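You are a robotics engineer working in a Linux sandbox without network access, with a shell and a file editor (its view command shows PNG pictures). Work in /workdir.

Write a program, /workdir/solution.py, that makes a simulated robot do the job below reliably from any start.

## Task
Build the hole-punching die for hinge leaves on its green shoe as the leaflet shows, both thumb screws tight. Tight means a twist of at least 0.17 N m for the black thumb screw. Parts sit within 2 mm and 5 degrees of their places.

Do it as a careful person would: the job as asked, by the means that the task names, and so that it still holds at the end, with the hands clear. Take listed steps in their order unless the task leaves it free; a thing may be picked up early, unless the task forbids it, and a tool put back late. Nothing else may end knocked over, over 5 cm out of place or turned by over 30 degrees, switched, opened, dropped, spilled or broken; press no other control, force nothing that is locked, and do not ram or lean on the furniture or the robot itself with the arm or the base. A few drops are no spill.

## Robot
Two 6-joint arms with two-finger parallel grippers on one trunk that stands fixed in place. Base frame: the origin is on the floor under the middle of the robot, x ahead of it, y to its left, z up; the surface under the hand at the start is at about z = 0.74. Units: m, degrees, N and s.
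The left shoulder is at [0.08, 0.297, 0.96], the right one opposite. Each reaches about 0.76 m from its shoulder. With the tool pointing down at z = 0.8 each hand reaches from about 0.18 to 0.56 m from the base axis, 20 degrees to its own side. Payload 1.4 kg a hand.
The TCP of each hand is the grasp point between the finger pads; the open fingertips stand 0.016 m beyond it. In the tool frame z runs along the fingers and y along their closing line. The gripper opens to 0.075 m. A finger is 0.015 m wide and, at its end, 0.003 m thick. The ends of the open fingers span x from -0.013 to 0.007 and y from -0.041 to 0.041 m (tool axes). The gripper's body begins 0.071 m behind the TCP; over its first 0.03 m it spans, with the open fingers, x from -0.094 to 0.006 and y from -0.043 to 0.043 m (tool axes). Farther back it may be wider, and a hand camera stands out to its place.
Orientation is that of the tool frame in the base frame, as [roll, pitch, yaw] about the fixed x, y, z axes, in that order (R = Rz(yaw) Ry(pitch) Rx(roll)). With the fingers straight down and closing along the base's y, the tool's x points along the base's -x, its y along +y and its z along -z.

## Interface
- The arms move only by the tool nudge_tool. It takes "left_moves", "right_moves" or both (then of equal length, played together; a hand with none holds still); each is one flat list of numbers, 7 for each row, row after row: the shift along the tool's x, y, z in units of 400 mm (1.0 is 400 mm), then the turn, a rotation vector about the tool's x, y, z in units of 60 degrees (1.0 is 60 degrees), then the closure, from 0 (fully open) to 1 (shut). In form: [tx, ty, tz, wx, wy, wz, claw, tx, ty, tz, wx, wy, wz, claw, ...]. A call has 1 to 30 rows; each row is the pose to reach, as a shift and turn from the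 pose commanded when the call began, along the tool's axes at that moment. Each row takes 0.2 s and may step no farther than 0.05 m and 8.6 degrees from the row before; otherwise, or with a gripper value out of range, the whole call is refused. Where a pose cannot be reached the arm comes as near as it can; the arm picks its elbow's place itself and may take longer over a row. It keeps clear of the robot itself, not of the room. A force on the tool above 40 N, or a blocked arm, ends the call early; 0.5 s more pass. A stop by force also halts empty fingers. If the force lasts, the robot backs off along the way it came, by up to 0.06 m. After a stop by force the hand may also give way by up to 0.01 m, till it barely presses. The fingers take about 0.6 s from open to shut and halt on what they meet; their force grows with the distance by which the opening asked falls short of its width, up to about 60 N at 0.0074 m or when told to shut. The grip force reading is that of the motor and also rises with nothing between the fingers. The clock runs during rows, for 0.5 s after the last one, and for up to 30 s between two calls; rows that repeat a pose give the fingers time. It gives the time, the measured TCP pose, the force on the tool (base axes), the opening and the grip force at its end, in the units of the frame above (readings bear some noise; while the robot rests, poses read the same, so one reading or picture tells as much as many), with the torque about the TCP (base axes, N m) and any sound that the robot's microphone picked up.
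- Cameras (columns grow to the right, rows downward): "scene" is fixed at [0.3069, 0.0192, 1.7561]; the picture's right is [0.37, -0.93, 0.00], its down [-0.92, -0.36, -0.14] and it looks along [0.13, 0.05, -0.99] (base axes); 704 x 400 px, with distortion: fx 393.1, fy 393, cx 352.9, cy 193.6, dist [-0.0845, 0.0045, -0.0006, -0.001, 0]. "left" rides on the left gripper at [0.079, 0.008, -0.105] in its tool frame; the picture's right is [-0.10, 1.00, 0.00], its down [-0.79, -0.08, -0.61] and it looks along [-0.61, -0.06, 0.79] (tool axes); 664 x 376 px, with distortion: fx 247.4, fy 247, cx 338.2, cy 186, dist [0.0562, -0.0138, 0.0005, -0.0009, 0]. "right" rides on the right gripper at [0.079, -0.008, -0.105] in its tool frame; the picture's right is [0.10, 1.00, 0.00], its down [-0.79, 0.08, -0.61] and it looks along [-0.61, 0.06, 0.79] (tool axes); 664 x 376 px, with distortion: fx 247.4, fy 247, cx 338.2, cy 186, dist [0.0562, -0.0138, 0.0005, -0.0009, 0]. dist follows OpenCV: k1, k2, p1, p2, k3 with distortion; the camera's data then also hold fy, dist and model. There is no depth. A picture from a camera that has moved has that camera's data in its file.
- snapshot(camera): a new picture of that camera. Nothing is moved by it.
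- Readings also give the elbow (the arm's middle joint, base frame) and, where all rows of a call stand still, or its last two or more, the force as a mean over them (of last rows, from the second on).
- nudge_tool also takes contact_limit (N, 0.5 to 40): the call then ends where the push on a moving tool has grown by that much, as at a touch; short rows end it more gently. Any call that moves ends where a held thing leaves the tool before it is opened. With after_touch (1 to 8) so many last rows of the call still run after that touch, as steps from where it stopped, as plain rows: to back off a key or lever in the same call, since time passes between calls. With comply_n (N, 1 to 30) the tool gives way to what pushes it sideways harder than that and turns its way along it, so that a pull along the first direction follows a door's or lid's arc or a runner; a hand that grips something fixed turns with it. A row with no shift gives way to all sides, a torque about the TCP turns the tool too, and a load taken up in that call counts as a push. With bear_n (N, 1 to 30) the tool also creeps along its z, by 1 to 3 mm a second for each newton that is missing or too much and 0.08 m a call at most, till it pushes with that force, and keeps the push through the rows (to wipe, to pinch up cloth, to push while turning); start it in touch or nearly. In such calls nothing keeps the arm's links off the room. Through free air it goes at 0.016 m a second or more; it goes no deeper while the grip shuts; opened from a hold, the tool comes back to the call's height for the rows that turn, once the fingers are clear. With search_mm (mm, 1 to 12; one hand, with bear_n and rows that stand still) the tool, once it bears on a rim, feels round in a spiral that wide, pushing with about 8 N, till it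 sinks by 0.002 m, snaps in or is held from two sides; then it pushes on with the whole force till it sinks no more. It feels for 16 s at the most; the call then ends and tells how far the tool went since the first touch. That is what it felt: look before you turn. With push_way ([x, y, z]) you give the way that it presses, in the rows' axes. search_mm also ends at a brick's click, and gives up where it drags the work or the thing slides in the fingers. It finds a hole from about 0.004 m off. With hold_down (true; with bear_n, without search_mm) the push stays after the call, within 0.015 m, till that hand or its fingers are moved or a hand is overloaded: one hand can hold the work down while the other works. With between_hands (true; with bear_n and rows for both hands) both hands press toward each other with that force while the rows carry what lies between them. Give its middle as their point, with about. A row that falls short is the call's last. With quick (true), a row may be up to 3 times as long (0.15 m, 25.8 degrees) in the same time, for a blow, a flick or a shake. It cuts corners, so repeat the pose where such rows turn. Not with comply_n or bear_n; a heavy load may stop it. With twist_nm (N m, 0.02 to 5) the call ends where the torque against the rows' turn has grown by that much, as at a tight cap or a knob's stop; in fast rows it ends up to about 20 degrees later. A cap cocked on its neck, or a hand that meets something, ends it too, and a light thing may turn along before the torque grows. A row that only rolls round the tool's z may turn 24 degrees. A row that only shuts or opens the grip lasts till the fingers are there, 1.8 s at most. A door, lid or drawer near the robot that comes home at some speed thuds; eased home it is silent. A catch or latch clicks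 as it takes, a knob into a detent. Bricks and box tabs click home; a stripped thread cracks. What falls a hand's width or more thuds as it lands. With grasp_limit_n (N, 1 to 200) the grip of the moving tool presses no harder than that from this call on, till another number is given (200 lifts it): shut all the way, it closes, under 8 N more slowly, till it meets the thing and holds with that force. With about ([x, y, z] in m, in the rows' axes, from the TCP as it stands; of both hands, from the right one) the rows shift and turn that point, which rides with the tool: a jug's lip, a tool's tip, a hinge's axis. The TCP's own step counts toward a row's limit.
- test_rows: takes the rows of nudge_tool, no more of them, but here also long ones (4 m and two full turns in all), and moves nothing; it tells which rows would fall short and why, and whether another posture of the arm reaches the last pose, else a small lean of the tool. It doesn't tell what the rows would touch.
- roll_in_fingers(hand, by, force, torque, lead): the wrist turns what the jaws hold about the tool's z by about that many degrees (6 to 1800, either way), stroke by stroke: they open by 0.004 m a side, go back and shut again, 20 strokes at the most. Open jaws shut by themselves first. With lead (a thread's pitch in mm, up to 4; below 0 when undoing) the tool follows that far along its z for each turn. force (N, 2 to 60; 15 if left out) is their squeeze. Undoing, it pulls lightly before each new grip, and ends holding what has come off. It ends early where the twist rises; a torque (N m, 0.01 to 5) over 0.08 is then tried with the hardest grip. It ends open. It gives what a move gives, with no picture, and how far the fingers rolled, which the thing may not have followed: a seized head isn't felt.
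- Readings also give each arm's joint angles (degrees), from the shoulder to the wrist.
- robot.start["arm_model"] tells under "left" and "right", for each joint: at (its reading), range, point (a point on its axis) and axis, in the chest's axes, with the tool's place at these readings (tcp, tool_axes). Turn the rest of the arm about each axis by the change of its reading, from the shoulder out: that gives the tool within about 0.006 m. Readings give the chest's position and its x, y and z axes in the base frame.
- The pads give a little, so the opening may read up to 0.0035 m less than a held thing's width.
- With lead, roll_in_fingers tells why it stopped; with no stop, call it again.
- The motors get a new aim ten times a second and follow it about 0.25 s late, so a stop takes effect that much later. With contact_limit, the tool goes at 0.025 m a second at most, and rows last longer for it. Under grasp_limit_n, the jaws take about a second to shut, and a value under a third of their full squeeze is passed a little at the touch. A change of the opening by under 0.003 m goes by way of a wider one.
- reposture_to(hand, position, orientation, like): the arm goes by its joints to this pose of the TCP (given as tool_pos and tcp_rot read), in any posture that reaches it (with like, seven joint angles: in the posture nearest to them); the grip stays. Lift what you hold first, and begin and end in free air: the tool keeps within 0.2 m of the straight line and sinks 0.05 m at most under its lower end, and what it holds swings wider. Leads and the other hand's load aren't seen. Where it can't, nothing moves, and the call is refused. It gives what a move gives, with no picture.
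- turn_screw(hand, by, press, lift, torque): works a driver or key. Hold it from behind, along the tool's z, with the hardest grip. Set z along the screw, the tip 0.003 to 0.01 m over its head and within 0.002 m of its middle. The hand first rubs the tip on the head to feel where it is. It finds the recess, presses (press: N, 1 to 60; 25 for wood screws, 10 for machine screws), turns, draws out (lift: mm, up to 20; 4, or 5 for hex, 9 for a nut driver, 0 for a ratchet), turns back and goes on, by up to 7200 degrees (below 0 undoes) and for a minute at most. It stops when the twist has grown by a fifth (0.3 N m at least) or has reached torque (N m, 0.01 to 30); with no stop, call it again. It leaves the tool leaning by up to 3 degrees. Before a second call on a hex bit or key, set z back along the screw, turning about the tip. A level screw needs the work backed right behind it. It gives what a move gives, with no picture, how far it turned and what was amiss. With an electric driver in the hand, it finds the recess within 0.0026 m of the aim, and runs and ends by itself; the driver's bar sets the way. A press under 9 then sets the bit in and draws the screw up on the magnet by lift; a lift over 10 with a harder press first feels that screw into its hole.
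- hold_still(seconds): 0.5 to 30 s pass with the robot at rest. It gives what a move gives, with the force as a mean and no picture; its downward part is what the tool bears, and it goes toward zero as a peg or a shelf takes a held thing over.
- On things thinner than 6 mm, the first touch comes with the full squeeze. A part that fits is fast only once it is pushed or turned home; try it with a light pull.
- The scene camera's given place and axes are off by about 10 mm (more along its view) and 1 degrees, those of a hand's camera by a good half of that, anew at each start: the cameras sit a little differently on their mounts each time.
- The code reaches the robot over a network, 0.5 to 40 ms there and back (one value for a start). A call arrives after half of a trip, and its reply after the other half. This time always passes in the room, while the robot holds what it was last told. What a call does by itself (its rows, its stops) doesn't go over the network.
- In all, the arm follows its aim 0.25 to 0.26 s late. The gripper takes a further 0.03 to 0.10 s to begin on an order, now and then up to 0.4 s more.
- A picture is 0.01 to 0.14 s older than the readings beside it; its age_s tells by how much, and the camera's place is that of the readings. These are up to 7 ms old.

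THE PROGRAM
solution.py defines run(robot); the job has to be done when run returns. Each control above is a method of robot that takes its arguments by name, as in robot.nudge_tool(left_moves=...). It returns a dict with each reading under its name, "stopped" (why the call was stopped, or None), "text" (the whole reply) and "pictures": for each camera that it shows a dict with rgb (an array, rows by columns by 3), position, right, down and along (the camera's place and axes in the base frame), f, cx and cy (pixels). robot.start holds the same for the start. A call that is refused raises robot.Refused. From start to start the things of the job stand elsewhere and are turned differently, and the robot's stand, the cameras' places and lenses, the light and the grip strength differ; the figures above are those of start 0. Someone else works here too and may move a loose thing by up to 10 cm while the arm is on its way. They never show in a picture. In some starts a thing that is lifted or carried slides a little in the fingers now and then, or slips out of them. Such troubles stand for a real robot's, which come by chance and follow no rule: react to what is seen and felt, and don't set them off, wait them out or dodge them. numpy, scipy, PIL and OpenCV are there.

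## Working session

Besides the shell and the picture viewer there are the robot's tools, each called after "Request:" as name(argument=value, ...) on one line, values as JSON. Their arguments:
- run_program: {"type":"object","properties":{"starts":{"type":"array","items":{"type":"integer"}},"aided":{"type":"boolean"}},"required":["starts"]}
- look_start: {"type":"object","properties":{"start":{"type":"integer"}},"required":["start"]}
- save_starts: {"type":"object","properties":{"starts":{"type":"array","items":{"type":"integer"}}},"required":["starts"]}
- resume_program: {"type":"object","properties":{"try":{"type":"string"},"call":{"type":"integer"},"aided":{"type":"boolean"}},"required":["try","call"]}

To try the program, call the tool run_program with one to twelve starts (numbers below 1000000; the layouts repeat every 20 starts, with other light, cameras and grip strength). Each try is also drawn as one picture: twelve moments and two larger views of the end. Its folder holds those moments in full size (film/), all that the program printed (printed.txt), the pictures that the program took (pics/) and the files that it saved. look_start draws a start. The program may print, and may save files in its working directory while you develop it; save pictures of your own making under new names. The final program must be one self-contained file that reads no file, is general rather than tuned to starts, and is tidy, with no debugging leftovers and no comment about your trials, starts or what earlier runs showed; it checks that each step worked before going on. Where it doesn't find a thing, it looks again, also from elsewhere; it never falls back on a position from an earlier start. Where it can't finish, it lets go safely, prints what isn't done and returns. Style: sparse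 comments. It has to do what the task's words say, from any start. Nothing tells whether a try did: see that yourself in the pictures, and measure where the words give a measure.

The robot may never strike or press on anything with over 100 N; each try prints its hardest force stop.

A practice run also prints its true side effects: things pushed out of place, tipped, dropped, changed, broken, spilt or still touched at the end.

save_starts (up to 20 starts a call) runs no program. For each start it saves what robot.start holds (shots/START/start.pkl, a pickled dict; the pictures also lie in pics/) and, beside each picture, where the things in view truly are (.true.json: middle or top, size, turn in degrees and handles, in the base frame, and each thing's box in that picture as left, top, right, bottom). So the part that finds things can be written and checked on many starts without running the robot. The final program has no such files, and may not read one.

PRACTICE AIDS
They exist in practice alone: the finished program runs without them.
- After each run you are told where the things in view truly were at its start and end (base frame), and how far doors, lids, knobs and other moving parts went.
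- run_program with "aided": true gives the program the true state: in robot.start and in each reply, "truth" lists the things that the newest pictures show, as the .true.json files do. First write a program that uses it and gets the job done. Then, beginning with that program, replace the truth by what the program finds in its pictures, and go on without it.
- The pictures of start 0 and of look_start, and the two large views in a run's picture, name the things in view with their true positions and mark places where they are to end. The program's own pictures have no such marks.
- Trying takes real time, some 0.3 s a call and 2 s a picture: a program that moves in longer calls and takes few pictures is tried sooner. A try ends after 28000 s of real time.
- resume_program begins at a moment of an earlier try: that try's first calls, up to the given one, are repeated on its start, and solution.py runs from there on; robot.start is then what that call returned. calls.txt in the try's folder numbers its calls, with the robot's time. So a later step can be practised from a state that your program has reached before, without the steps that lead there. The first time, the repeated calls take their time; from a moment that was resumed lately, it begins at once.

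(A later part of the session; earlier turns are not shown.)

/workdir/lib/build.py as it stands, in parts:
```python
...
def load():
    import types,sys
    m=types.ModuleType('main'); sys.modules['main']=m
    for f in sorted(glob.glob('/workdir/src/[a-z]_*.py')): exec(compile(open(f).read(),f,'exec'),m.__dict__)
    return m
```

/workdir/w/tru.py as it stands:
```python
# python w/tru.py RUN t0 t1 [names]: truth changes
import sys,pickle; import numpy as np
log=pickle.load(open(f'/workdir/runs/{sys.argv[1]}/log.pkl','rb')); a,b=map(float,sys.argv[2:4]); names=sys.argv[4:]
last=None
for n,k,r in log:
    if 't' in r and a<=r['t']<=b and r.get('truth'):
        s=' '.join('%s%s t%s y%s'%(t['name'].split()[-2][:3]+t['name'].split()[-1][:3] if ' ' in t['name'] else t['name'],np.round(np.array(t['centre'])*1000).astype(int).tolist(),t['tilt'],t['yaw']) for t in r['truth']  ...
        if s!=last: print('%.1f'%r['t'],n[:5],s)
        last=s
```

```bash
cd /workdir && python w/tru.py 031_start80 300 1000 pillar 'punch plate' spring | awk 'NR%1==0' | cut -c1-230 | sed -n 1,200p | awk '{print}' | grep -n "" | sed -n 25,130p
```

```text
25:511.6 nudge guipil[505, -47, 791] t0 y-141.0 diespr[505, 97, 785] t0 y62.0 guipil[505, 97, 791] t0 y-97.0 diespr[594, 182, 763] t1 y21.0 punpla[485, -247, 763] t0 y-86.0
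26:513.9 nudge guipil[505, -47, 791] t0 y-141.0 diespr[505, 97, 785] t0 y62.0 guipil[505, 97, 791] t0 y-97.0 diespr[594, 183, 813] t1 y21.0 punpla[485, -247, 763] t0 y-86.0
27:520.8 nudge guipil[505, -47, 791] t0 y-141.0 diespr[505, 97, 785] t0 y62.0 guipil[505, 97, 791] t0 y-97.0 diespr[594, 182, 813] t1 y21.0 punpla[485, -247, 763] t0 y-86.0
28:524.9 nudge guipil[505, -47, 791] t0 y-141.0 diespr[505, 97, 785] t0 y62.0 guipil[505, 97, 791] t0 y-97.0 diespr[503, -50, 880] t2 y-10.0 punpla[485, -247, 763] t0 y-86.0
29:533.5 nudge guipil[505, -47, 791] t0 y-141.0 diespr[505, 97, 785] t0 y62.0 guipil[505, 97, 791] t0 y-97.0 diespr[508, -44, 860] t1 y-9.0 punpla[485, -247, 763] t0 y-86.0
30:535.0 nudge guipil[506, -48, 791] t1 y-141.0 diespr[505, 97, 785] t0 y62.0 guipil[505, 97, 791] t0 y-97.0 diespr[509, -45, 860] t1 y-9.0 punpla[485, -247, 763] t0 y-86.0
31:539.3 nudge guipil[505, -47, 791] t0 y-141.0 diespr[505, 97, 785] t0 y62.0 guipil[505, 97, 791] t0 y-97.0 diespr[505, -46, 855] t1 y-9.0 punpla[485, -247, 763] t0 y-86.0
32:540.8 nudge guipil[503, -45, 791] t4 y-143.0 diespr[505, 97, 785] t0 y62.0 guipil[505, 97, 791] t0 y-97.0 diespr[502, -44, 842] t1 y-9.0 punpla[485, -247, 763] t0 y-86.0
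33:544.4 nudge guipil[504, -46, 791] t2 y-143.0 diespr[505, 97, 785] t0 y62.0 guipil[505, 97, 791] t0 y-97.0 diespr[504, -46, 785] t1 y-10.0 punpla[485, -247, 763] t0 y-86.0
34:545.9 nudge guipil[504, -46, 791] t1 y-143.0 diespr[505, 97, 785] t0 y62.0 guipil[505, 97, 791] t0 y-97.0 diespr[504, -46, 785] t1 y-10.0 punpla[485, -247, 763] t0 y-86.0
35:547.0 nudge guipil[505, -47, 791] t0 y-143.0 diespr[505, 97, 785] t0 y62.0 guipil[505, 97, 791] t0 y-97.0 diespr[504, -47, 785] t1 y-10.0 punpla[485, -247, 763] t0 y-86.0
36:548.7 nudge guipil[505, -47, 791] t0 y-143.0 diespr[505, 97, 785] t0 y62.0 guipil[505, 97, 791] t0 y-97.0 diespr[505, -47, 785] t0 y-10.0 punpla[485, -247, 763] t0 y-86.0
37:568.6 nudge guipil[505, -47, 791] t0 y-143.0 diespr[505, 97, 785] t0 y62.0 guipil[505, 97, 791] t0 y-97.0 diespr[505, -47, 785] t0 y-10.0 punpla[480, -247, 789] t1 y-86.0
38:574.0 nudge guipil[505, -47, 791] t0 y-143.0 diespr[505, 97, 785] t0 y62.0 guipil[505, 97, 791] t0 y-97.0 diespr[505, -47, 785] t0 y-10.0 punpla[500, 20, 853] t3 y-90.0
39:579.9 nudge guipil[505, -47, 791] t0 y-143.0 diespr[505, 97, 785] t0 y62.0 guipil[505, 97, 791] t0 y-97.0 diespr[505, -47, 785] t0 y-10.0 punpla[501, 19, 854] t2 y-90.0
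40:583.2 nudge guipil[506, -46, 791] t3 y-144.0 diespr[506, 98, 785] t2 y62.0 guipil[507, 98, 791] t3 y-98.0 diespr[506, -46, 785] t2 y-10.0 punpla[505, 22, 842] t1 y-91.0
41:586.1 nudge guipil[506, -46, 791] t2 y-144.0 diespr[506, 98, 786] t3 y62.0 guipil[507, 98, 791] t3 y-98.0 diespr[505, -46, 785] t2 y-10.0 punpla[504, 21, 842] t1 y-90.0
42:589.1 nudge guipil[506, -46, 791] t2 y-144.0 diespr[506, 98, 786] t4 y62.0 guipil[507, 99, 791] t4 y-99.0 diespr[505, -46, 785] t2 y-9.0 punpla[505, 23, 842] t1 y-90.0
43:592.0 nudge guipil[506, -46, 791] t2 y-145.0 diespr[506, 98, 786] t4 y62.0 guipil[507, 99, 791] t4 y-101.0 diespr[505, -46, 785] t2 y-9.0 punpla[507, 24, 842] t1 y-90.0
44:593.5 nudge guipil[506, -45, 791] t3 y-145.0 diespr[506, 98, 786] t4 y62.0 guipil[507, 99, 791] t4 y-101.0 diespr[505, -46, 785] t3 y-9.0 punpla[507, 24, 842] t0 y-90.0
45:597.3 nudge guipil[505, -48, 791] t1 y-145.0 diespr[506, 98, 785] t2 y62.0 guipil[506, 98, 791] t3 y-101.0 diespr[505, -47, 785] t0 y-9.0 punpla[505, 23, 841] t1 y-91.0
46:601.9 nudge guipil[506, -45, 791] t3 y-145.0 diespr[506, 98, 786] t3 y62.0 guipil[507, 99, 791] t3 y-101.0 diespr[506, -46, 786] t3 y-9.0 punpla[505, 24, 842] t0 y-90.0
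47:603.5 nudge guipil[506, -45, 791] t3 y-145.0 diespr[506, 98, 786] t4 y62.0 guipil[507, 99, 791] t4 y-101.0 diespr[506, -46, 786] t3 y-9.0 punpla[505, 25, 842] t0 y-90.0
48:607.2 nudge guipil[505, -47, 791] t0 y-146.0 diespr[506, 97, 786] t3 y62.0 guipil[507, 98, 791] t3 y-101.0 diespr[505, -47, 785] t0 y-9.0 punpla[505, 25, 841] t1 y-90.0
49:611.5 nudge guipil[506, -46, 791] t2 y-146.0 diespr[506, 98, 786] t4 y62.0 guipil[507, 99, 791] t4 y-101.0 diespr[505, -46, 785] t2 y-9.0 punpla[505, 25, 842] t0 y-90.0
50:613.1 nudge guipil[506, -46, 791] t2 y-146.0 diespr[506, 98, 786] t4 y62.0 guipil[507, 99, 791] t4 y-101.0 diespr[505, -46, 785] t2 y-9.0 punpla[506, 25, 842] t0 y-90.0
51:616.8 nudge guipil[504, -47, 791] t2 y-146.0 diespr[504, 96, 786] t3 y62.0 guipil[503, 95, 791] t3 y-102.0 diespr[504, -47, 785] t1 y-9.0 punpla[502, 22, 837] t5 y-90.0
52:619.0 nudge guipil[506, -47, 791] t1 y-146.0 diespr[505, 98, 786] t3 y62.0 guipil[506, 99, 791] t3 y-101.0 diespr[505, -47, 785] t1 y-9.0 punpla[507, 29, 829] t9 y-90.0
53:620.1 nudge guipil[506, -46, 791] t2 y-146.0 diespr[506, 98, 786] t4 y62.0 guipil[506, 99, 791] t4 y-101.0 diespr[505, -46, 785] t1 y-9.0 punpla[508, 30, 828] t10 y-90.0
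54:621.4 nudge guipil[506, -46, 791] t2 y-146.0 diespr[506, 98, 786] t4 y62.0 guipil[506, 99, 791] t4 y-101.0 diespr[505, -46, 785] t1 y-9.0 punpla[508, 30, 828] t10 y-89.0
55:622.1 repos guipil[506, -46, 791] t2 y-146.0 diespr[505, 98, 786] t3 y62.0 guipil[506, 99, 791] t4 y-101.0 diespr[505, -46, 785] t1 y-9.0 punpla[508, 30, 828] t10 y-89.0
56:627.7 nudge guipil[506, -46, 791] t2 y-146.0 diespr[505, 98, 786] t3 y62.0 guipil[506, 99, 791] t4 y-101.0 diespr[505, -46, 785] t1 y-9.0 punpla[507, 30, 828] t10 y-89.0
57:631.3 nudge guipil[505, -47, 791] t0 y-146.0 diespr[495, 93, 786] t3 y75.0 guipil[496, 96, 823] t6 y-103.0 diespr[505, -47, 785] t0 y-9.0 punpla[498, 29, 866] t12 y-89.0
58:636.0 nudge guipil[505, -47, 791] t0 y-146.0 diespr[495, 93, 786] t3 y76.0 guipil[497, 96, 822] t6 y-101.0 diespr[505, -47, 785] t0 y-9.0 punpla[498, 28, 866] t12 y-89.0
59:639.9 nudge guipil[505, -47, 791] t0 y-146.0 diespr[498, 96, 786] t9 y74.0 guipil[501, 98, 808] t10 y-99.0 diespr[505, -47, 785] t0 y-9.0 punpla[507, 29, 845] t2 y-90.0
60:641.1 nudge guipil[505, -47, 791] t0 y-146.0 diespr[498, 96, 786] t9 y74.0 guipil[501, 98, 808] t9 y-100.0 diespr[505, -47, 785] t0 y-9.0 punpla[506, 29, 845] t2 y-90.0
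61:644.9 nudge guipil[506, -45, 791] t3 y-147.0 diespr[501, 95, 786] t6 y67.0 guipil[504, 95, 808] t6 y-102.0 diespr[506, -46, 786] t3 y-9.0 punpla[506, 23, 842] t1 y-91.0
62:646.5 nudge guipil[506, -45, 791] t4 y-147.0 diespr[501, 95, 786] t6 y67.0 guipil[504, 96, 808] t7 y-102.0 diespr[506, -46, 786] t3 y-9.0 punpla[507, 24, 842] t1 y-91.0
63:650.2 nudge guipil[504, -47, 791] t2 y-147.0 diespr[500, 94, 785] t3 y66.0 guipil[502, 94, 808] t3 y-103.0 diespr[504, -47, 785] t1 y-9.0 punpla[502, 21, 838] t4 y-91.0
64:652.4 nudge guipil[505, -46, 791] t2 y-146.0 diespr[502, 98, 785] t2 y69.0 guipil[503, 99, 808] t4 y-101.0 diespr[505, -46, 785] t1 y-9.0 punpla[504, 28, 815] t2 y-90.0
65:653.9 nudge guipil[505, -46, 791] t1 y-146.0 diespr[502, 97, 785] t1 y69.0 guipil[503, 98, 808] t2 y-101.0 diespr[505, -46, 785] t1 y-9.0 punpla[504, 26, 813] t1 y-90.0
66:655.0 nudge guipil[505, -46, 791] t1 y-146.0 diespr[502, 97, 785] t1 y69.0 guipil[503, 98, 808] t2 y-101.0 diespr[505, -46, 785] t1 y-9.0 punpla[504, 27, 813] t1 y-90.0
67:656.8 nudge guipil[505, -46, 791] t1 y-146.0 diespr[502, 97, 785] t0 y70.0 guipil[502, 98, 808] t2 y-101.0 diespr[505, -46, 785] t0 y-9.0 punpla[503, 26, 813] t0 y-89.0
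68:812.5 nudge guipil[505, -46, 791] t1 y-146.0 guipil[502, 98, 808] t2 y-101.0 diespr[505, -46, 785] t0 y-9.0 punpla[503, 26, 813] t0 y-89.0
69:831.1 nudge guipil[505, -46, 791] t1 y-146.0 diespr[502, 97, 785] t0 y70.0 guipil[503, 98, 808] t2 y-101.0 diespr[505, -46, 785] t0 y-9.0 punpla[504, 27, 813] t0 y-90.0
70:835.6 nudge guipil[505, -46, 791] t1 y-146.0 diespr[502, 97, 785] t0 y70.0 guipil[503, 98, 808] t2 y-101.0 diespr[505, -46, 785] t0 y-9.0 punpla[503, 26, 813] t0 y-90.0
71:837.1 nudge guipil[504, -46, 791] t1 y-146.0 diespr[502, 97, 785] t0 y70.0 guipil[503, 98, 808] t2 y-101.0 diespr[505, -46, 785] t0 y-9.0 punpla[503, 26, 813] t0 y-90.0
72:838.6 nudge guipil[505, -46, 791] t1 y-146.0 diespr[503, 97, 785] t1 y70.0 guipil[504, 98, 808] t3 y-101.0 diespr[505, -46, 785] t1 y-9.0 punpla[505, 26, 813] t1 y-90.0
73:842.9 nudge guipil[505, -46, 791] t1 y-146.0 diespr[502, 97, 785] t0 y70.0 guipil[503, 98, 808] t2 y-101.0 diespr[505, -46, 785] t0 y-9.0 punpla[504, 26, 813] t0 y-90.0
74:888.3 nudge guipil[505, -46, 791] t1 y-146.0 diespr[502, 97, 785] t0 y70.0 guipil[503, 98, 808] t2 y-101.0 diespr[505, -46, 785] t0 y-9.0 punpla[504, 26, 813] t0 y-89.0
75:889.4 nudge guipil[505, -46, 791] t1 y-146.0 diespr[502, 97, 785] t0 y70.0 guipil[503, 98, 808] t2 y-101.0 diespr[505, -46, 785] t0 y-9.0 punpla[503, 26, 813] t0 y-89.0
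76:961.0 nudge guipil[505, -46, 791] t1 y-146.0 guipil[503, 98, 808] t2 y-101.0 diespr[505, -46, 785] t0 y-9.0 punpla[503, 26, 813] t0 y-89.0
77:971.0 nudge guipil[505, -46, 791] t1 y-146.0 diespr[502, 97, 785] t0 y70.0 guipil[503, 98, 808] t2 y-101.0 diespr[505, -46, 785] t0 y-9.0 punpla[503, 26, 813] t0 y-89.0
78:983.5 nudge guipil[505, -46, 791] t1 y-146.0 diespr[502, 97, 785] t0 y70.0 guipil[503, 98, 808] t2 y-101.0 diespr[505, -46, 785] t0 y-9.0 punpla[504, 26, 813] t0 y-89.0
79:988.0 nudge guipil[505, -46, 791] t1 y-146.0 diespr[502, 97, 785] t0 y70.0 guipil[503, 98, 808] t1 y-101.0 diespr[505, -46, 785] t0 y-9.0 punpla[503, 26, 813] t0 y-90.0
80:993.2 nudge guipil[505, -47, 791] t0 y-146.0 diespr[502, 97, 785] t0 y70.0 guipil[503, 97, 808] t1 y-101.0 diespr[505, -46, 785] t0 y-9.0 punpla[503, 26, 813] t0 y-90.0
```

```bash
cd /workdir && awk '$1>=505 && $1<=700' runs/031_start80/out.txt | cut -c1-200
```

```text
 506    look [0.80] spring [0.588 0.179 0.74 ] lean 0.9
 510    lower [ 0.6  1.2  0.7]
 510    look [0.63] spring [0.588 0.179 0.74 ] lean 0.9
 512    grip 22.10
 514    look [0.79] foot [16.3 -0.2 37.1] axis [31.3 -0.3] sd [0.3 0.1 0.3]
 514  PUT cost 1.03 True foot [16.3 -0.2 37.1] axis [31.3 -0.3] sd [0.3 0.1 0.3]
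 530    look [0.76 0.63] foot [16.1 -0.3 37.3] axis [29.9 -0.5] sd [0.3 0.1 0.3]
 534    landed [ 1.1  0.8 -0.0] 0.98 aim [ 0.0  0.0  0.0] trim [-0.4  1.2  0.0]
 535    pressed [ 2.3 -0.4 -0.0] 0.97 [ 0.3  0.5  6.1]
 536    look [0.80 0.68] foot [16.2 -0.4 37.2] axis [30.1 -0.8] sd [0.2 0.1 0.3]
 536    seen [ 3.3  2.4 -0.0] -0.13
 539    landed [-1.7  0.3 -0.0] 5.65 aim [ 0.0  0.1  0.0] trim [-0.9  0.8  0.0]
 541    pressed [-4.8  2.9 -0.0] 17.82 [ 0.3 -0.3  1.4]
 546    pushed [ 0.8  0.7 -1.1] [ 0.0 -0.7 13.9]
 547    look [0.73 0.77] foot [16.2 -0.5 37.4] axis [30.6 -1.1] sd [0.3 0.1 0.3]
 547    seen [-2.6  1.8 -0.0] 75.52
 551    look [0.85 0.73] spring [ 0.498 -0.049  0.762] lean 1.4
 551    left at [-1.1  0.4  0.4] 1.43
 551 TAKE punch plate [ 0.479 -0.249  0.758] lean 0.3 arm 1 cost 5.54 1.78 tilt 30.09
 562    look [0.65] punch plate [ 0.479 -0.247  0.758] lean 0.3
 566    lower [ 0.2 -1.4  0.4]
 566    look [0.63] punch plate [ 0.479 -0.247  0.757] lean 0.2
 567    grip 41.90
 569    look [0.62] foot [ 5.3  0.1 16.1] axis [30.   0.1] sd [0.1 0.1 0.2]
 569  PUT cost 1.33 True foot [ 5.3  0.1 16.1] axis [30.   0.1] sd [0.1 0.1 0.2]
 580    look [0.75 0.81] foot [ 5.4  0.1 15.9] axis [30.1 -0.1] sd [0.1 0.1 0.2]
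 583    landed [-2.0 -1.0 -0.4] 0.79 aim [ 0.0  0.0  0.0] trim [-0.0 -0.3  0.1]
 586    landed [-2.9 -1.3  0.0] 0.89 aim [ 0.0  0.0  0.0] trim [ 0.8  0.1  0.3]
 589    landed [-2.3 -0.0  0.1] 0.84 aim [ 0.0  0.0  0.0] trim [ 1.8  0.6  0.2]
 592    landed [-0.3  0.9  0.0] 0.89 aim [ 0.0  0.0  0.0] trim [ 2.7  0.6  0.2]
 594    pressed [ 0.1  1.6 -0.1] 1.22 [ 3.0  1.3  7.4]
 597    swayed [-2.0  0.7 -0.0] 1.49 [-2.5 -1.4 -0.8]
 598    look [0.75 0.82] foot [ 5.4  0.2 15.9] axis [29.3 -0.1] sd [0.1 0.1 0.2]
 598    seen [-0.6 -2.1 -0.6] 0.76
 602    landed [-0.8 -0.1  0.2] 0.21 aim [ 0.0  0.1  0.1] trim [ 2.8  0.3  0.2]
 604    pressed [-0.4  0.5 -0.1] 0.39 [-0.4 -0.5  3.8]
 607    swayed [-1.6  1.3 -0.1] 0.54 [ 0.8  0.5 -0.1]
 608    look [0.75 0.81] foot [ 5.4  0.1 15.9] axis [28.4 -0.1] sd [0.1 0.1 0.2]
 608    seen [-0.9 -0.4 -0.3] 1.11
 612    landed [-0.1  0.7  0.1] 0.50 aim [ 0.0  0.1  0.1] trim [ 3.1  0.3  0.2]
 613    pressed [ 0.3  1.1 -0.0] 0.60 [ 0.9 -0.2  5.0]
 617    swayed [-2.5 -3.6 -0.2] 4.29 [-0.3  0.5 -0.9]
 620 TROUBLE  the arm fell short
 622  PUT cost 10.25 True foot [ 5.4  0.1 15.9] axis [28.4 -0.1] sd [0.1 0.1 0.2]
 636    look [0.64 0.75] foot [ 6.1  0.1 15. ] axis [40.  -0.2] sd [0.1 0.1 0.2]
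 640    landed [-0.4  5.8  0.5] -1.60 aim [ 0.0  0.0  0.0] trim [ 3.2  0.1  0.1]
 641    look [0.65 0.79] foot [ 6.1  0.2 14.8] axis [39.9 -0.1] sd [0.1 0.1 0.2]
 641    seen [ 0.7  4.2  0.8] -2.71
 645    landed [ 0.2 -1.3 -0.3] 1.01 aim [-0.3 -0.1  0.0] trim [ 3.4 -0.9 -0.1]
 646    pressed [ 0.6 -0.7 -0.4] 1.19 [ 1.7  0.1  5.9]
 650    swayed [-2.8 -5.5 -0.7] 3.64 [ 0.7  1.3  0.4]
 654    pushed [-0.2  1.9 -0.7] [-2.5 -1.4  9.6]
 655    look [0.73 0.86] foot [ 6.3  0.1 14.5] axis [42.1 -0.2] sd [0.1 0.1 0.2]
 655    seen [-1.7  0.5  0.7] 29.01
 658    look [0.73 0.87] punch plate [0.498 0.024 0.808] lean 0.3
 658    left at [-1.3  1.2  0.0] 0.28
 658 TAKE punch [0.37  0.054 0.741] lean 0.6 arm 0 cost 4.34 0.40 tilt 21.96
 671    look [0.75] punch [0.37  0.054 0.74 ] lean 0.5
 674    lower [ 0.2  0.4  1.2]
 674    look [0.77] punch [0.37  0.054 0.74 ] lean 0.4
 676    grip 10.40
 678    look [0.79] foot [17.1 -0.4 48.4] axis [21.  -0.5] sd [0.4 0.2 0.7]
 678  PUT cost 0.36 True foot [17.1 -0.4 48.4] axis [21.  -0.5] sd [0.4 0.2 0.7]
 689    look [0.72 0.53] foot [17.7 -0.5 47.5] axis [21.1 -0.6] sd [0.2 0.2 0.3]
 693    landed [-0.6  0.1  0.0] 3.68 aim [ 0.0  0.0  0.0] trim [-0.2  0.8  0.0]
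 694    pressed [-0.5 -1.5  0.0] 12.63 [ 0.5 -0.3  2.4]
 698    pushed [-0.4  1.0 -0.3] [ 1.0 -1.1 15.0]
 699    look [0.87 0.39] foot [17.9 -0.4 47.4] axis [21.4 -0.6] sd [0.4 0.2 0.4]
 699    seen [-0.1  0.0  0.0] 31.99
```

```bash
cd /workdir && python - <<'E'
import pickle,numpy as np
for run,a,b in (('031_start80',616,623),('031_start91',25,45)):
    log=pickle.load(open(f'runs/{run}/log.pkl','rb'))
    for n,k,r in log:
        if 't' in r and a<=r['t']<=b and n!='snapshot':
            s='left' if 'left_moves' in k or k.get('hand')=='left' else 'right'
            rows=np.array(k.get(s+'_moves',[])).reshape(-1,7)
            print('%.1f'%r['t'],n,s,len(rows),r[s+'_tool_pos'],r[s+'_tcp_rot'],r[s+'_joint angles'],r[s+'_wrist_force'],'|',r['text'].split('\n')[0][:330])
E
tail -5 runs/031_start91/out.txt
```

```text
616.8 nudge_tool right 16 [0.5003, 0.0228, 0.8517] [178.5, 28.7, -92.7] [32.5, 61.3, 0.0, 41.8, 60.7, 66.0, -51.7] [-1.5, -0.1, -0.6] | t: 616.8
619.0 nudge_tool right 8 [0.5065, 0.0291, 0.842] [-179.8, 31.2, -91.3] [32.3, 60.7, 0.0, 45.8, 54.8, 64.6, -52.1] [1.0, 1.4, 7.3] | t: 619.0
620.1 nudge_tool right 5 [0.5064, 0.0294, 0.8397] [-179.8, 31.2, -91.3] [32.3, 60.9, 0.0, 46.0, 54.5, 64.5, -52.1] [2.8, 0.6, 14.0] | t: 620.1
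621.4 nudge_tool right 3 [0.5065, 0.0294, 0.8409] [178.8, 31.0, -92.0] [32.1, 62.8, 0.0, 41.8, 57.9, 64.0, -52.2] [-3.8, -1.4, 2.0] | t: 621.4
622.1 reposture_to right 0 [0.5069, 0.0298, 0.8427] [178.9, 31.2, -91.9] [32.1, 62.6, 0.0, 41.9, 57.7, 63.9, -52.1] [-3.1, -2.0, -2.1] | t: 622.1
27.4 nudge_tool right 11 [0.4616, -0.3799, 0.9344] [180.0, 0.4, -179.5] [-10.1, 42.9, 0.0, 56.0, 80.7, 89.9, -10.6] [-0.7, -0.7, -0.5] | t: 27.4
30.6 nudge_tool right 13 [0.4125, -0.1957, 0.9524] [179.0, 0.3, 140.5] [11.0, 26.5, 0.0, 78.1, 74.5, 89.6, 50.5] [1.0, 1.0, 0.2] | t: 30.6
33.6 nudge_tool right 12 [0.4731, -0.1081, 0.9305] [179.6, 6.5, -160.0] [24.5, 50.6, 0.0, 42.5, 80.4, 90.2, 4.5] [-1.4, -0.6, -1.2] | t: 33.6
34.7 nudge_tool right 3 [0.4789, -0.1048, 0.9373] [179.6, 8.5, -160.0] [24.6, 50.4, 0.0, 41.2, 79.9, 90.3, 4.6] [-3.3, -1.0, -2.0] | t: 34.7
36.8 nudge_tool left 8 [0.2719, 0.4014, 0.9814] [179.8, 0.6, -170.0] [-23.1, 0.6, 0.0, 103.6, 75.2, 90.1, -13.0] [0.1, 0.4, 0.5] | t: 36.8
41.1 nudge_tool right 18 [0.2704, -0.3998, 0.9827] [-179.7, 0.9, 169.8] [-22.9, -0.2, 0.0, 104.0, 75.2, 90.1, -12.7] [0.5, 0.7, 0.4] | t: 41.1
  22 mount [0.91 0.91 0.91 0.91 0.91 0.91 0.91 0.91 0.91] [ 0.3 -1.0 -5.1]
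Stopped: the hand has met something. Not done: the dowel at 46 mm, the dowel at -46 mm, the die plate at 0 mm, the bush at 0 mm, the bush at 26 mm, the bush at -26 mm, the pillar at 72 mm, the pillar at -72 mm, the spring at 72 mm, the spring at -72 mm, the punch plate at 0 mm, the punch at 0 mm, the punch at 26 mm, the punch at -26 mm, the top plate at 0 mm, the screw at 46 mm, the screw at -46 mm, centring the plates.
TRUTH pi(30,283,3) do(30,199,3) sp(-164,-39,-22) pi(30,223,3) do(30,154,3) sp(98,-62,-22) diP(-79,-279,-4) bu(-198,-157,-23) pu(-112,103,-46) bu(-66,133,-23) pu(-46,392,-46) bu(-189,-43,-23) pu(-173,-5,-46) puP(-10,-270,-50) toP(119,-281,-66,t14) sc(-142,229,-74)
END t=41 cpu=3 real=51 mem=131
```

```bash
cd /workdir && cat src/e_plan.py
```

```text
# ---------------------------------------------------------------- planning

def finger_points():
    """Points on the back of one finger, in its own frame."""
    points = []
    for z in (16, 12, 7, 1, -6, -14, -23, -33, -45, -58, -71):
        back, thick = np.interp(z, (-71, -10.5, 16), (-84, -30, -7)), np.interp(z, (-71, -10.5, 16), (33, 7.8, 2.8))
        points += [(x, thick, z) for x in np.linspace(back, 6, int((6 - back) / 9) + 2)] + [(back, 0, z), (6, 0, z)]
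    return np.array(points) * MM


FINGER_POINTS = finger_points()
HAND_POINTS = MM * np.vstack([corners(np.linspace(-94, 8, 8), np.linspace(-45, 45, 7), (-70,)),
                              corners((-94, 8), np.linspace(-48, 48, 7), (-88, -106, -125, -150)),
                              corners((-60, -26), (-48, 48), (-100, -150)), corners((20, 35, 50), (-14, 14), (-103,)),
                              corners((66, 83, 100), (-24, -8, 8, 24), (-95, -126)),
                              corners((-85, -44, 0, 35), (-35, 0, 35), (-175, -215))])
ARM_SPHERES = np.array([(0, 0, 0), (-10, 0, -45), (0, 0, -90), (-70, 0, -90), (85, 0, -115), (0, 0, -166), (-44, 0, -166)]) * MM
ARM_RADII = np.array([20, 40, 50, 78, 30, 45, 40, 40, 40, 40, 40]) * MM
ARM_GAP = .04
NO_WAY = 1e3


def both_fingers(opening):
    """Points on the fingers at one opening, or at each of several."""
    points = FINGER_POINTS + np.multiply.outer(opening, EYE[1] / 2)[..., None, :]
    return np.concatenate([points, points * [1, -1, 1]], -2)


def placed(points, p, R):
    return points.astype(np.float32) @ R.swapaxes(-1, -2).astype(np.float32) + p[..., None, :].astype(np.float32)


def depth_in(relief, X, margin):
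    """How far each set of points must rise to clear the things by this margin."""
    return (relief.height(X, margin) - X[..., 2]).max(-1)


def spheres(side, q, p, R):
    """Centres of spheres that cover hand, wrist and forearm."""
    hand = placed(ARM_SPHERES, p, R)
    out = yawed(-side * q[..., 0])[..., 0]
    upper, last = (np.sin(a * DEG)[..., None] * out + np.cos(a * DEG)[..., None] * UP for a in (q[..., 1], q[..., 1:4].sum(-1)))
    elbow, wrist = np.array([.06, .3 * side, .96]) + .02 * out + .264 * upper, hand[..., -1, :] - .074 * last
    return np.concatenate([hand] + [(wrist + (elbow - wrist) * t)[..., None, :] for t in (0, .25, .5, .75)], -2)


def spheres_along(arm, path):
    poses = [forward(arm.side, q)[:2] for q in path]
    return spheres(arm.side, np.array(path), np.array([p for p, _ in poses]), np.array([R for _, R in poses]))


def gap_between(many, others):
    """For each pose of one arm, the least gap to any of the poses of the other."""
    radii = np.tile(ARM_RADII, len(others))
    return (norm(many[:, :, None] - others.reshape(-1, 3), axis=-1) - ARM_RADII[:, None] - radii).min((1, 2))


def trunk_room(centres):
    """Roughly how far wrist and camera stay from the trunk."""
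    wrist, camera = centres[..., 6, :], centres[..., 4, :]
    return np.minimum(np.hypot(wrist[..., 0] - .12, np.maximum(wrist[..., 2] - .97, 0) * .6) - .125,
                      np.hypot(camera[..., 0] - .09, np.maximum(.88 - camera[..., 2], 0)) - .06)


def posture_cost(arm, p, R, lift, least_room=4):
    """How awkward tool poses are for an arm, which must also rise by lift."""
    q = arm.angles(p, R)
    room = np.minimum(joint_room(q), joint_room(arm.angles(p + lift * UP, R)))
    q = np.nan_to_num(q)
    trunk = trunk_room(spheres(arm.side, q, p, R))
    tilt = lean(-R[..., 2])
    cost = (tilt / 35) ** 2 * (1 + (R[..., 2, 0] > 0)) + (q[..., 5] / 90) ** 2 + (np.maximum(16 - room, 0) / 6) ** 2
    cost += (np.maximum(58 - q[..., 2], 0) / 14) ** 2
    cost += np.maximum(.015 - trunk, 0) * 100 + np.maximum(-arm.side * p[..., 1], 0) * 5
    return np.where((room > least_room) & (trunk > -.03), cost, NO_WAY)


def pad_cover(points, p, R):
    """For each tool pose, how many of the points lie between the pads."""
    x, _, z = np.moveaxis((points - p[:, None]).astype(np.float32) @ R.astype(np.float32) / MM, -1, 0)
    inset = np.minimum(np.minimum(6 - x, 16 - z), (x + 7 + .87 * (16 - z)) * .75)
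    return (np.clip(inset / 2 + .5, 0, 1) * (z > -12)).sum(1)


class Grasps:
    """Ways to hold a part: tool poses in its frame, each of which may be spun about its z."""

    def __init__(self, p, R, cost, spins, given=False):
        self.p, self.R, self.cost, self.spins, self.given = p, R, cost, yawed(spins), given

    @classmethod
    def of_round(cls, shape):
        tilt, depth, tip = (a.ravel() for a in np.meshgrid(np.arange(-135, 136, 7.5), (-6, -4, -2, 0, 2, 5, 8, 12), range(3)))
        R = tool_axes(0, tilt)
        p = np.outer(shape.height - depth * MM, UP) - apply(R, np.array([(-1, 0, 8), (-4.5, 0, 13.5), (3.5, 0, 13.5)])[tip] * MM)
        widest = shape.pieces[(shape.pieces[:, ::2] == shape.radius).all(1)][0]
        contact = pad_cover(np.outer(np.arange(widest[1], widest[3], .5 * MM), UP), p, R) / 2
        good = contact > 4.2
        return cls(p[good], R[good], (12 / contact[good]) ** 2, np.arange(0, 360, 10))

    @classmethod
    def of_plate(cls, shape):
        """Across the width; askew or rolled ones serve to fetch a plate from the edge of the reach."""
        tilt, rise, roll, askew = (a.ravel() for a in np.meshgrid(np.arange(-45, 53, 7.5), (-1, 2, 4, 6), (-12, -6, 0, 6, 12),
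                                                                  (-28, -14, 0, 14, 28)))
        R = turned(1, roll) @ tool_axes(90 + askew, tilt)
        p = (np.outer(rise, UP) - apply(R, np.c_[6.5 * np.sign(tilt) - .5, 0 * tilt, 0 * tilt + 16])) * MM
        contact = np.min([pad_cover(corners((x,), np.arange(-50, 50, 2) * MM, np.arange(1, shape.height / MM, 2) * MM), p, R)
                          for x in (-shape.width / 2, shape.width / 2)], 0) / 4
        good, along = contact > 3, np.array([-45, -30, -18, -8, 0, 8, 18, 30, 45])
        cost = (12 / contact[good]) ** 2 + abs(roll[good]) / 2 + abs(askew[good]) / 3
        p = p[good] + np.outer(along, EYE[1])[:, None] * MM
        return cls(np.vstack(p), np.tile(R[good], (len(along), 1, 1)), np.hstack(cost + (along[:, None] / 9) ** 2), [0, 180])

    @classmethod
    def in_hand(cls, body):
        return cls((-body.p @ body.R)[None], body.R.T[None], np.zeros(1), np.arange(0, 360, 5 if body.shape.round else 180), True)

    def at(self, p, R):
        """Tool poses for every grasp and spin."""
        turn = (R @ self.spins)[None]
        return p + apply(turn, self.p[:, None]), turn @ self.R[:, None]


class Station:
    """A pose at which a part is taken or left, with the cost of each way of holding it there."""

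    def __init__(self, body, p, R, lift, taking, guided=False):
        self.world, self.shape, self.p, self.R = body.world, body.shape, p, R
        self.lift, self.taking, self.guided = lift, taking, guided
        others = self.world.lying(but=body)
        middle = p + R @ body.shape.centre
        self.near = Relief(others, middle, (.13, .17), MM)
        self.far = Relief(others, middle, (.3, .3), 3 * MM)
        for solid in body.shape.solids:
            self.far.add(solid, p, R)
        self.gaps = (7 * MM, 3 * MM) if taking else (4 * MM, 2 * MM)

    def slant(self, R):
        """The angle between the fingers' closing line and the width of a plate."""
        return np.arccos(abs(R[..., 1] @ self.R[:, 0]).clip(.5, 1)) * (not self.shape.round)

    def crowding(self, p, R):
        """The cost of nearness to other things, and the opening that the fingers should have."""
        X = placed(HAND_POINTS, p, R)
        room = -depth_in(self.far, X, 6 * MM)
        cost = np.where(room > 2 * MM, np.maximum(.015 - room, 0) * 150 + (depth_in(self.far, X, 15 * MM) > 0), NO_WAY)
        width = self.shape.width / np.cos(self.slant(R)) + .022 * np.tan(self.slant(R))
        best, openings = np.full(len(p), NO_WAY), width + 2 * self.gaps[0]
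        for gap, extra in zip(self.gaps, (0, 1.5)):
            k = np.flatnonzero((cost < NO_WAY) & (best > extra))
            X = placed(both_fingers(width[k] + 2 * gap), p[k], R[k])
            room = -depth_in(self.near, X, MM)
            own = np.where(room > .4 * MM, extra + np.maximum(2 * MM - room, 0) * 500, NO_WAY)
            own += sum(weight * (depth_in(self.near, X, margin * MM) > 0) for margin, weight in ((2, 2), (4, 1), (8, .4)))
            openings[k] = np.where(own < best[k], width[k] + 2 * gap, openings[k])
            best[k] = np.minimum(best[k], own)
        return cost + best, openings

    def opening(self, p, R):
        return self.crowding(p[None], R[None])[1][0]

    def costs(self, grasps, wanted=True):
        """Cost by arm, grasp and spin. More is put up with for a grasp that is already made."""
        p, R = grasps.at(self.p + UP * (3 * MM if grasps.given else 0 if self.taking else MM), self.R)
        total = np.full((2, *p.shape[:2]), NO_WAY)
        fit = abs(R[..., 2, 1]) < .3 if self.shape.round else self.slant(R) < (5 if self.guided else 90) * DEG
        usable = fit & np.reshape(wanted, (-1, 1)) & (R[..., 2, 2] < -.35) & (p[..., 2] > TABLE)
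        p, R = p[usable], R[usable]
        posture = np.array([posture_cost(arm, p, R, self.lift, 1 if grasps.given else 4) for arm in self.world.arms])
        reached = np.flatnonzero(posture.min(0) < NO_WAY)
        for k in np.array_split(reached, len(reached) // 1000 + 1):
            posture[:, k] += self.crowding(p[k], R[k])[0] + (R[k, 2, 1] / .15) ** 2 * self.shape.round
        total[:, usable] = np.minimum(posture, NO_WAY)
        return total


def outer_points(arm):
    opening = max(arm.state.opening, (1 - arm.claw) * FULL_OPENING)
    points = [HAND_POINTS, both_fingers(opening)]
    if arm.held:
        shape = arm.held.shape
        points.append(np.vstack([shape.points, shape.lines[:, :3]]) @ arm.held.R.T + arm.held.p)
    return np.vstack(points)


def raised(arm, relief, p, R, gap=.012):
    """The lowest point above p, within reach, at which the hand and its load clear the things by a gap."""
    rise = depth_in(relief, placed(outer_points(arm), p, R), 9 * MM + gap / 2) + gap
    rises = np.linspace(np.clip(rise, 0, .2), 0, 12)
    reached = joint_room(arm.angles(p + np.outer(rises, UP), np.tile(R, (12, 1, 1)))) > 2
    return p + UP * rises[reached.argmax()] * reached.any()


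def way_out(arm, relief, p, R):
    """p, or a point beside it if the reach ends there below the tops of things."""
    shifts = .035 * corners((0, -1, 1), (0, -1, 1), (0, .5, 1))
    cost = sum(np.maximum(depth_in(relief, placed(outer_points(arm), p + t * shifts, R), t * 12 * MM) + 4 * MM, 0) for t in (.25, .5, 1))
    cost[1:] += MM + NO_WAY * (joint_room(arm.angles(p + shifts, np.tile(R, (len(shifts), 1, 1)))) < 2)[1:]
    return p + shifts[cost.argmin()]


def between(corners_of_path, step=5.):
    path = []
    for a, b in zip(corners_of_path, corners_of_path[1:]):
        count = int(abs(b - a).max() / step) + 1
        path += [a + (b - a) * (k + 1) / count for k in range(count)]
    return path


def crossing(arm, relief, start, goal, gap):
    """Joint readings that lead over the things from one raised pose to another; slowly if the gap cannot be kept."""
    points, ways = outer_points(arm), []
    lower = min(start[0][2], goal[0][2])
    for rise, back in [(0, 0)] + [(rise, back) for rise in (.025, .05, .08, .11, .14, .18) for back in (0, .7)]:
        ends = []
        for p, R in (start, goal):
            up = max(lower + rise - p[2], 0)
            ends += [(p, R), (p + up * (UP - back * unit((p - arm.shoulder) * [1, 1, 0])), R)]
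        if rise and min(joint_room(arm.angles(*pose)) for pose in ends[1::2]) < 2:
            continue
        turns = [arm.joints_for(*ends[k]).q for k in (0, 1, 3, 2)]
        samples = between(turns, 1.5)
        p, R = (np.array(x) for x in zip(*(arm.tool(State(q, arm.state.lag, 0, arm.weight()))[:2] for q in samples)))
        X, trunk = placed(points, p, R), trunk_room(spheres(arm.side, np.array(samples), p, R))
        near, close = depth_in(relief, X, 6 * MM + gap / 2) + gap - 3 * MM, depth_in(relief, X, 12 * MM) + 12 * MM
        cost = np.maximum([near, 20 * close, (min(trunk[0], trunk[-1], 0) - trunk) / 10], 0).sum()
        if close.max() < 11 * MM:
            speed = np.interp(near.max(), (2 * MM, 12 * MM), (6.5, 2.5))
            ways.append((cost, between(turns[:2]) + turns[1:2] + between(turns[1:3], speed) + between(turns[2:])))
            if cost == 0:
                break
    if not ways:
        raise Trouble('there is no free way')
    return min(ways, key=lambda way: way[0])[1]


def in_sight(world, eye, targets, hands):
    """The share of the target points that nothing hides."""
    seen = np.ones(len(targets), bool)
    solids = [(solid, *b.pose()[:2]) for b in world.bodies for solid in b.shape.solids]
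    for solid, p, R in solids + hands:
        seen &= ~solid.hides((eye - p) @ R, (targets - p) @ R, -.3 * MM)
    return seen.mean()


def vantages(arm, relief, target, best_elevation, best_distance):
    """Tool poses from which the arm's camera sees a point past its fingers, with their costs."""
    heading, elevation, distance, aside, above = (a.ravel() for a in np.meshgrid(
        np.arange(-120, 121, 15), (25, 35, 45, 55, 70), (.15, .19, .24, .3, .36), (-35, 0, 35), (14, 27)))
    R = tool_axes(heading + aside, 52.4 + above - elevation)
    eyes = target - distance[:, None] * (yawed(heading) @ turned(1, elevation))[..., 0]
    p = eyes - R @ arm.mount[0]
    cost = posture_cost(arm, p, R, 0) * .3 + abs(distance - best_distance) * 20 + abs(aside) / 100
    cost += ((elevation - best_elevation) / 25) ** 2
    C = apply((R @ arm.mount[1]).swapaxes(1, 2), target - eyes)
    k = np.flatnonzero((cost < 100) & (abs(C[:, 1] / C[:, 2]) < .6))
    k = k[depth_in(relief, placed(outer_points(arm), p[k], R[k]), 24 * MM) < -.02]
    centres = spheres(arm.side, arm.angles(p[k], R[k]), p[k], R[k])
    free = trunk_room(centres) > .01
    return p[k][free], R[k][free], eyes[k][free], cost[k][free], centres[free]
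```

```bash
cd /workdir && python - <<'E'
import pickle,numpy as np
for run in ('031_start91','031_start89','031_start92','031_start80'):
    log=pickle.load(open(f'runs/{run}/log.pkl','rb')); print(run)
    c=0
    for n,k,r in log:
        if 't' in r and r['t']<45 and n!='snapshot' and n!='start':
            s='left' if 'left_moves' in k or k.get('hand')=='left' else 'right'
            rows=np.array(k.get(s+'_moves',[])).reshape(-1,7)
            if r['t']>26 or run.endswith('91'): print('%.1f'%r['t'],n,s,len(rows),r[s+'_tool_pos'],r[s+'_tcp_rot'],r[s+'_joint angles'],r[s+'_wrist_force'],r[s+'_torque'])
log=pickle.load(open(f'runs/031_start91/log.pkl','rb'))
for n,k,r in log:
    if 't' in r and 33<r['t']<34 and n=='nudge_tool': print(r['text']); print((np.array(k['right_moves']).reshape(-1,7)*[400,400,400,60,60,60,1]).round(1))
log=pickle.load(open(f'runs/031_start80/log.pkl','rb'))
for n,k,r in log:
    if 't' in r and 620<r['t']<620.5 and n=='nudge_tool': print(r['text'][:1500]); print((np.array(k['right_moves']).reshape(-1,7)*[400,400,400,60,60,60,1]).round(1))
E
```

```text
031_start91
1.6 reposture_to left 0 [0.2764, 0.4012, 0.9807] [179.4, 0.8, -167.5] [-22.8, 1.3, 0.0, 103.0, 74.8, 90.5, -10.3] [1.7, 1.1, 1.7] [0.0, -0.03, 0.01]
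2.9 reposture_to right 0 [0.2757, -0.402, 0.9806] [-179.1, 0.4, 167.8] [-22.8, 1.5, 0.0, 102.9, 75.1, 90.8, -10.6] [2.3, -1.0, 0.9] [-0.03, -0.01, -0.03]
4.6 nudge_tool left 6 [0.2698, 0.3689, 0.9496] [-179.9, -12.1, -175.2] [-14.7, 9.6, 0.0, 104.4, 77.8, 92.0, -9.8] [0.2, -0.4, -0.3] [-0.02, -0.04, -0.01]
7.3 nudge_tool left 11 [0.4605, 0.3784, 0.9311] [-179.9, 0.3, 179.7] [-10.0, 42.6, 0.0, 57.3, 79.8, 89.8, -10.4] [-2.2, -0.1, -0.4] [-0.02, 0.01, 0.01]
10.5 nudge_tool left 13 [0.4129, 0.1992, 0.9535] [-179.3, 0.9, -140.4] [10.8, 26.3, 0.0, 78.0, 74.6, 90.2, 50.3] [-0.3, 0.0, -0.2] [-0.02, -0.03, -0.01]
13.6 nudge_tool left 12 [0.4498, 0.1188, 0.933] [-179.9, 0.4, 159.8] [24.5, 50.6, 0.0, 42.6, 86.4, 90.0, 4.3] [0.3, 0.0, -0.1] [0.0, -0.04, 0.06]
16.4 nudge_tool left 11 [0.3615, 0.2203, 0.9532] [179.6, 0.6, 120.2] [20.0, 15.4, 0.0, 93.0, 70.9, 90.0, -39.8] [-0.4, 0.3, -0.5] [0.03, 0.02, 0.06]
19.3 nudge_tool left 12 [0.3004, 0.0996, 0.9524] [-179.9, -11.8, 159.9] [36.0, 29.2, 0.0, 77.2, 85.0, 86.7, 15.5] [-0.5, 1.1, -0.6] [0.02, 0.02, -0.04]
22.0 nudge_tool left 11 [0.2727, 0.401, 0.9818] [179.8, 0.2, -169.3] [-23.0, 1.1, 0.0, 103.0, 75.6, 90.1, -12.3] [1.1, 0.6, 1.2] [-0.04, -0.02, 0.04]
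24.7 nudge_tool right 6 [0.2686, -0.3697, 0.9496] [179.9, -12.4, 175.0] [-15.0, 9.7, 0.0, 104.4, 78.2, 92.1, -9.8] [-2.6, 1.5, -0.9] [-0.06, -0.01, -0.04]
27.4 nudge_tool right 11 [0.4616, -0.3799, 0.9344] [180.0, 0.4, -179.5] [-10.1, 42.9, 0.0, 56.0, 80.7, 89.9, -10.6] [-0.7, -0.7, -0.5] [0.0, -0.02, 0.04]
30.6 nudge_tool right 13 [0.4125, -0.1957, 0.9524] [179.0, 0.3, 140.5] [11.0, 26.5, 0.0, 78.1, 74.5, 89.6, 50.5] [1.0, 1.0, 0.2] [0.01, -0.01, 0.03]
33.6 nudge_tool right 12 [0.4731, -0.1081, 0.9305] [179.6, 6.5, -160.0] [24.5, 50.6, 0.0, 42.5, 80.4, 90.2, 4.5] [-1.4, -0.6, -1.2] [0.14, -0.33, -0.01]
34.7 nudge_tool right 3 [0.4789, -0.1048, 0.9373] [179.6, 8.5, -160.0] [24.6, 50.4, 0.0, 41.2, 79.9, 90.3, 4.6] [-3.3, -1.0, -2.0] [0.05, -0.09, 0.0]
36.8 nudge_tool left 8 [0.2719, 0.4014, 0.9814] [179.8, 0.6, -170.0] [-23.1, 0.6, 0.0, 103.6, 75.2, 90.1, -13.0] [0.1, 0.4, 0.5] [-0.01, 0.01, 0.01]
41.1 nudge_tool right 18 [0.2704, -0.3998, 0.9827] [-179.7, 0.9, 169.8] [-22.9, -0.2, 0.0, 104.0, 75.2, 90.1, -12.7] [0.5, 0.7, 0.4] [-0.01, -0.02, -0.02]
031_start89
27.7 nudge_tool right 11 [0.4599, -0.3788, 0.9314] [179.9, 0.1, -179.7] [-10.1, 42.7, 0.0, 57.1, 80.2, 89.9, -10.3] [-2.4, 0.2, -0.4] [0.01, 0.01, 0.03]
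30.8 nudge_tool right 13 [0.4117, -0.1965, 0.9547] [178.9, 0.3, 140.4] [10.9, 26.1, 0.0, 78.0, 74.8, 89.5, 50.5] [0.7, -0.4, -0.3] [0.06, 0.01, -0.01]
33.8 nudge_tool right 12 [0.4495, -0.1179, 0.9323] [-179.9, 0.5, -160.2] [24.6, 50.6, 0.0, 42.8, 86.1, 90.1, 4.8] [-3.9, -1.7, -1.4] [0.01, -0.05, -0.03]
36.5 nudge_tool right 11 [0.3623, -0.2209, 0.9537] [-179.3, 0.5, -120.0] [20.0, 15.4, 0.0, 92.9, 70.9, 90.2, -40.0] [0.7, 0.1, 0.6] [-0.03, 0.0, -0.01]
39.5 nudge_tool right 12 [0.3004, -0.0987, 0.9525] [179.7, -11.7, -159.6] [36.0, 29.3, 0.0, 77.0, 84.9, 86.6, 15.3] [0.5, -0.2, -0.5] [0.01, 0.01, 0.01]
42.3 nudge_tool right 11 [0.2727, -0.4011, 0.9825] [-179.9, 0.5, 169.5] [-23.1, 0.9, 0.0, 103.1, 75.6, 90.0, -12.6] [0.5, 0.2, 1.1] [0.01, 0.04, -0.07]
031_start92
27.8 nudge_tool right 11 [0.4623, -0.379, 0.9338] [180.0, 0.6, -179.6] [-10.1, 42.8, 0.0, 56.3, 80.4, 89.9, -10.4] [2.2, -0.4, 0.3] [-0.02, 0.03, 0.03]
31.0 nudge_tool right 13 [0.412, -0.1971, 0.9522] [179.1, 0.1, 140.5] [10.8, 26.5, 0.0, 78.1, 74.7, 89.5, 50.3] [2.5, 0.5, 0.9] [0.02, 0.01, 0.05]
34.0 nudge_tool right 12 [0.4639, -0.1113, 0.9325] [179.7, 4.7, -159.9] [24.6, 49.8, 0.0, 43.6, 81.9, 90.1, 4.5] [-5.4, -2.3, -3.5] [0.09, -0.23, 0.01]
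36.9 nudge_tool right 11 [0.3616, -0.2205, 0.9525] [-179.3, 0.3, -119.9] [20.1, 15.4, 0.0, 93.3, 70.6, 90.3, -39.9] [0.7, 0.0, 1.0] [0.03, 0.02, 0.02]
39.9 nudge_tool right 12 [0.3008, -0.0996, 0.9522] [180.0, -11.9, -159.7] [35.9, 29.4, 0.0, 77.0, 85.1, 86.8, 15.4] [-1.0, -0.3, -0.4] [0.01, -0.05, 0.02]
42.7 nudge_tool right 11 [0.2708, -0.401, 0.9831] [-179.8, 0.4, 169.5] [-23.2, 0.5, 0.0, 103.3, 75.7, 90.1, -12.7] [2.4, -2.2, 0.6] [0.0, 0.01, -0.02]
031_start80
27.5 nudge_tool right 11 [0.4616, -0.3808, 0.9348] [-179.9, 0.6, 180.0] [-10.3, 42.7, 0.0, 56.2, 80.5, 90.0, -10.3] [0.0, 1.0, 0.0] [-0.01, 0.04, 0.02]
30.7 nudge_tool right 13 [0.4117, -0.1963, 0.9537] [179.3, 0.0, 140.4] [10.9, 26.7, 0.0, 77.6, 75.2, 89.6, 50.5] [1.9, 1.4, 0.1] [-0.03, 0.02, 0.02]
33.6 nudge_tool right 12 [0.4494, -0.1196, 0.9323] [-179.9, 0.3, -160.1] [24.5, 50.4, 0.0, 43.2, 86.0, 90.1, 4.6] [3.7, 1.8, 1.2] [-0.01, 0.06, -0.02]
36.4 nudge_tool right 11 [0.3622, -0.2201, 0.953] [-179.1, 0.8, -120.0] [20.1, 15.1, 0.0, 93.5, 70.3, 90.2, -39.9] [0.3, 0.9, 1.0] [0.0, 0.03, -0.02]
39.4 nudge_tool right 12 [0.2991, -0.0989, 0.9524] [179.9, -11.9, -159.8] [36.1, 29.1, 0.0, 77.4, 84.9, 86.6, 15.6] [-0.2, -0.1, -0.5] [-0.01, -0.01, 0.0]
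42.2 nudge_tool right 11 [0.2716, -0.4017, 0.9822] [-179.8, 0.1, 169.5] [-23.2, 1.0, 0.0, 103.0, 75.8, 90.1, -12.6] [1.8, 0.2, 1.0] [0.04, 0.0, -0.08]
t: 33.6
left_tool_pos: [0.2724, 0.4009, 0.9816]
left_tcp_rot: [179.8, 0.2, -169.4]
left_wrist_force: [1.6, 0.1, 0.6]
left_torque: [-0.04, 0.01, 0.04]
left_grip_width: 0.075
left_grasp_force: 0.0
left_joint angles: [-23.0, 1.0, 0.0, 103.1, 75.6, 90.1, -12.4]
left_elbow: [0.0819, 0.3124, 1.2234]
right_tool_pos: [0.4731, -0.1081, 0.9305]
right_tcp_rot: [179.6, 6.5, -160.0]
right_wrist_force: [-1.4, -0.6, -1.2]
right_torque: [0.14, -0.33, -0.01]
right_grip_width: 0.0752
right_grasp_force: 0.1
right_joint angles: [24.5, 50.6, 0.0, 42.5, 80.4, 90.2, 4.5]
right_elbow: [0.264, -0.2068, 1.1256]
right joints allow a turn about the tool's z of: [110.0, -120.0]
chest position: [-0.0002, -0.0, 0.9599]
chest axes: [[1.0, 0.0, 0.0], [0.0, 1.0, 0.0], [0.0, 0.0, 1.0]]
[[  1.5   6.6   3.2   0.6   0.2  -4.5   0. ]
 [  3.2  13.1   6.7   1.1   0.4  -9.    0. ]
 [  4.8  23.8   8.    1.2   0.4 -16.5   0. ]
 [  6.8  34.4   9.9   1.3   0.5 -24.    0. ]
 [  9.1  44.8  12.4   1.3   0.6 -31.4   0. ]
 [ 11.8  55.   15.4   1.4   0.7 -38.9   0. ]
 [ 14.9  65.1  18.9   1.4   0.7 -46.4   0. ]
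 [ 18.5  75.1  23.    1.5   0.8 -53.8   0. ]
 [ 22.5  84.9  27.6   1.5   0.9 -61.3   0. ]
 [ 22.5  84.9  27.6   1.5   0.9 -61.3   0. ]
 [ 22.5  84.9  27.6   1.5   0.9 -61.3   0. ]
 [ 21.1  85.7  19.3   0.    0.1 -60.1   0. ]]
t: 620.1
left_tool_pos: [0.3447, 0.0894, 0.971]
left_tcp_rot: [-177.6, 54.2, -144.0]
left_wrist_force: [1.4, -0.9, 0.1]
left_torque: [-0.06, 0.03, 0.0]
left_grip_width: 0.0304
left_grasp_force: 0.1
left_joint angles: [54.4, 12.5, 0.0, 100.4, 63.6, 144.1, 87.4]
left_elbow: [0.1067, 0.2391, 1.2166]
right_tool_pos: [0.5064, 0.0294, 0.8397]
right_tcp_rot: [-179.8, 31.2, -91.3]
right_wrist_force: [2.8, 0.6, 14.0]
right_torque: [-0.48, 0.13, 0.02]
right_grip_width: 0.0419
right_grasp_force: 59.8
right_joint angles: [32.3, 60.9, 0.0, 46.0, 54.5, 64.5, -52.1]
right_elbow: [0.275, -0.1635, 1.0881]
right hand out of reach, approached as far as the arm can: row 3 (row 3: the arm would meet the other arm; short by 0.015 m and 2.0 degrees)
right joints allow a turn about the tool's z of: [170.0, 0.0]
chest position: [-0.0002, 0.0001, 0.9601]
chest axes: [[1.0, 0.0, 0.0003], [0.0, 1.0, 0.0], [-0.0003, 0.0, 1.0]]
[[11.   5.6  7.7 -1.3  1.6  0.9  1. ]
 [22.  11.5 15.  -2.5  3.2  1.9  1. ]
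 [31.5 16.7 21.  -3.6  4.6  2.7  1. ]
 [31.5 16.7 21.  -3.6  4.6  2.7  1. ]
 [31.5 16.7 21.  -3.6  4.6  2.7  1. ]]
```

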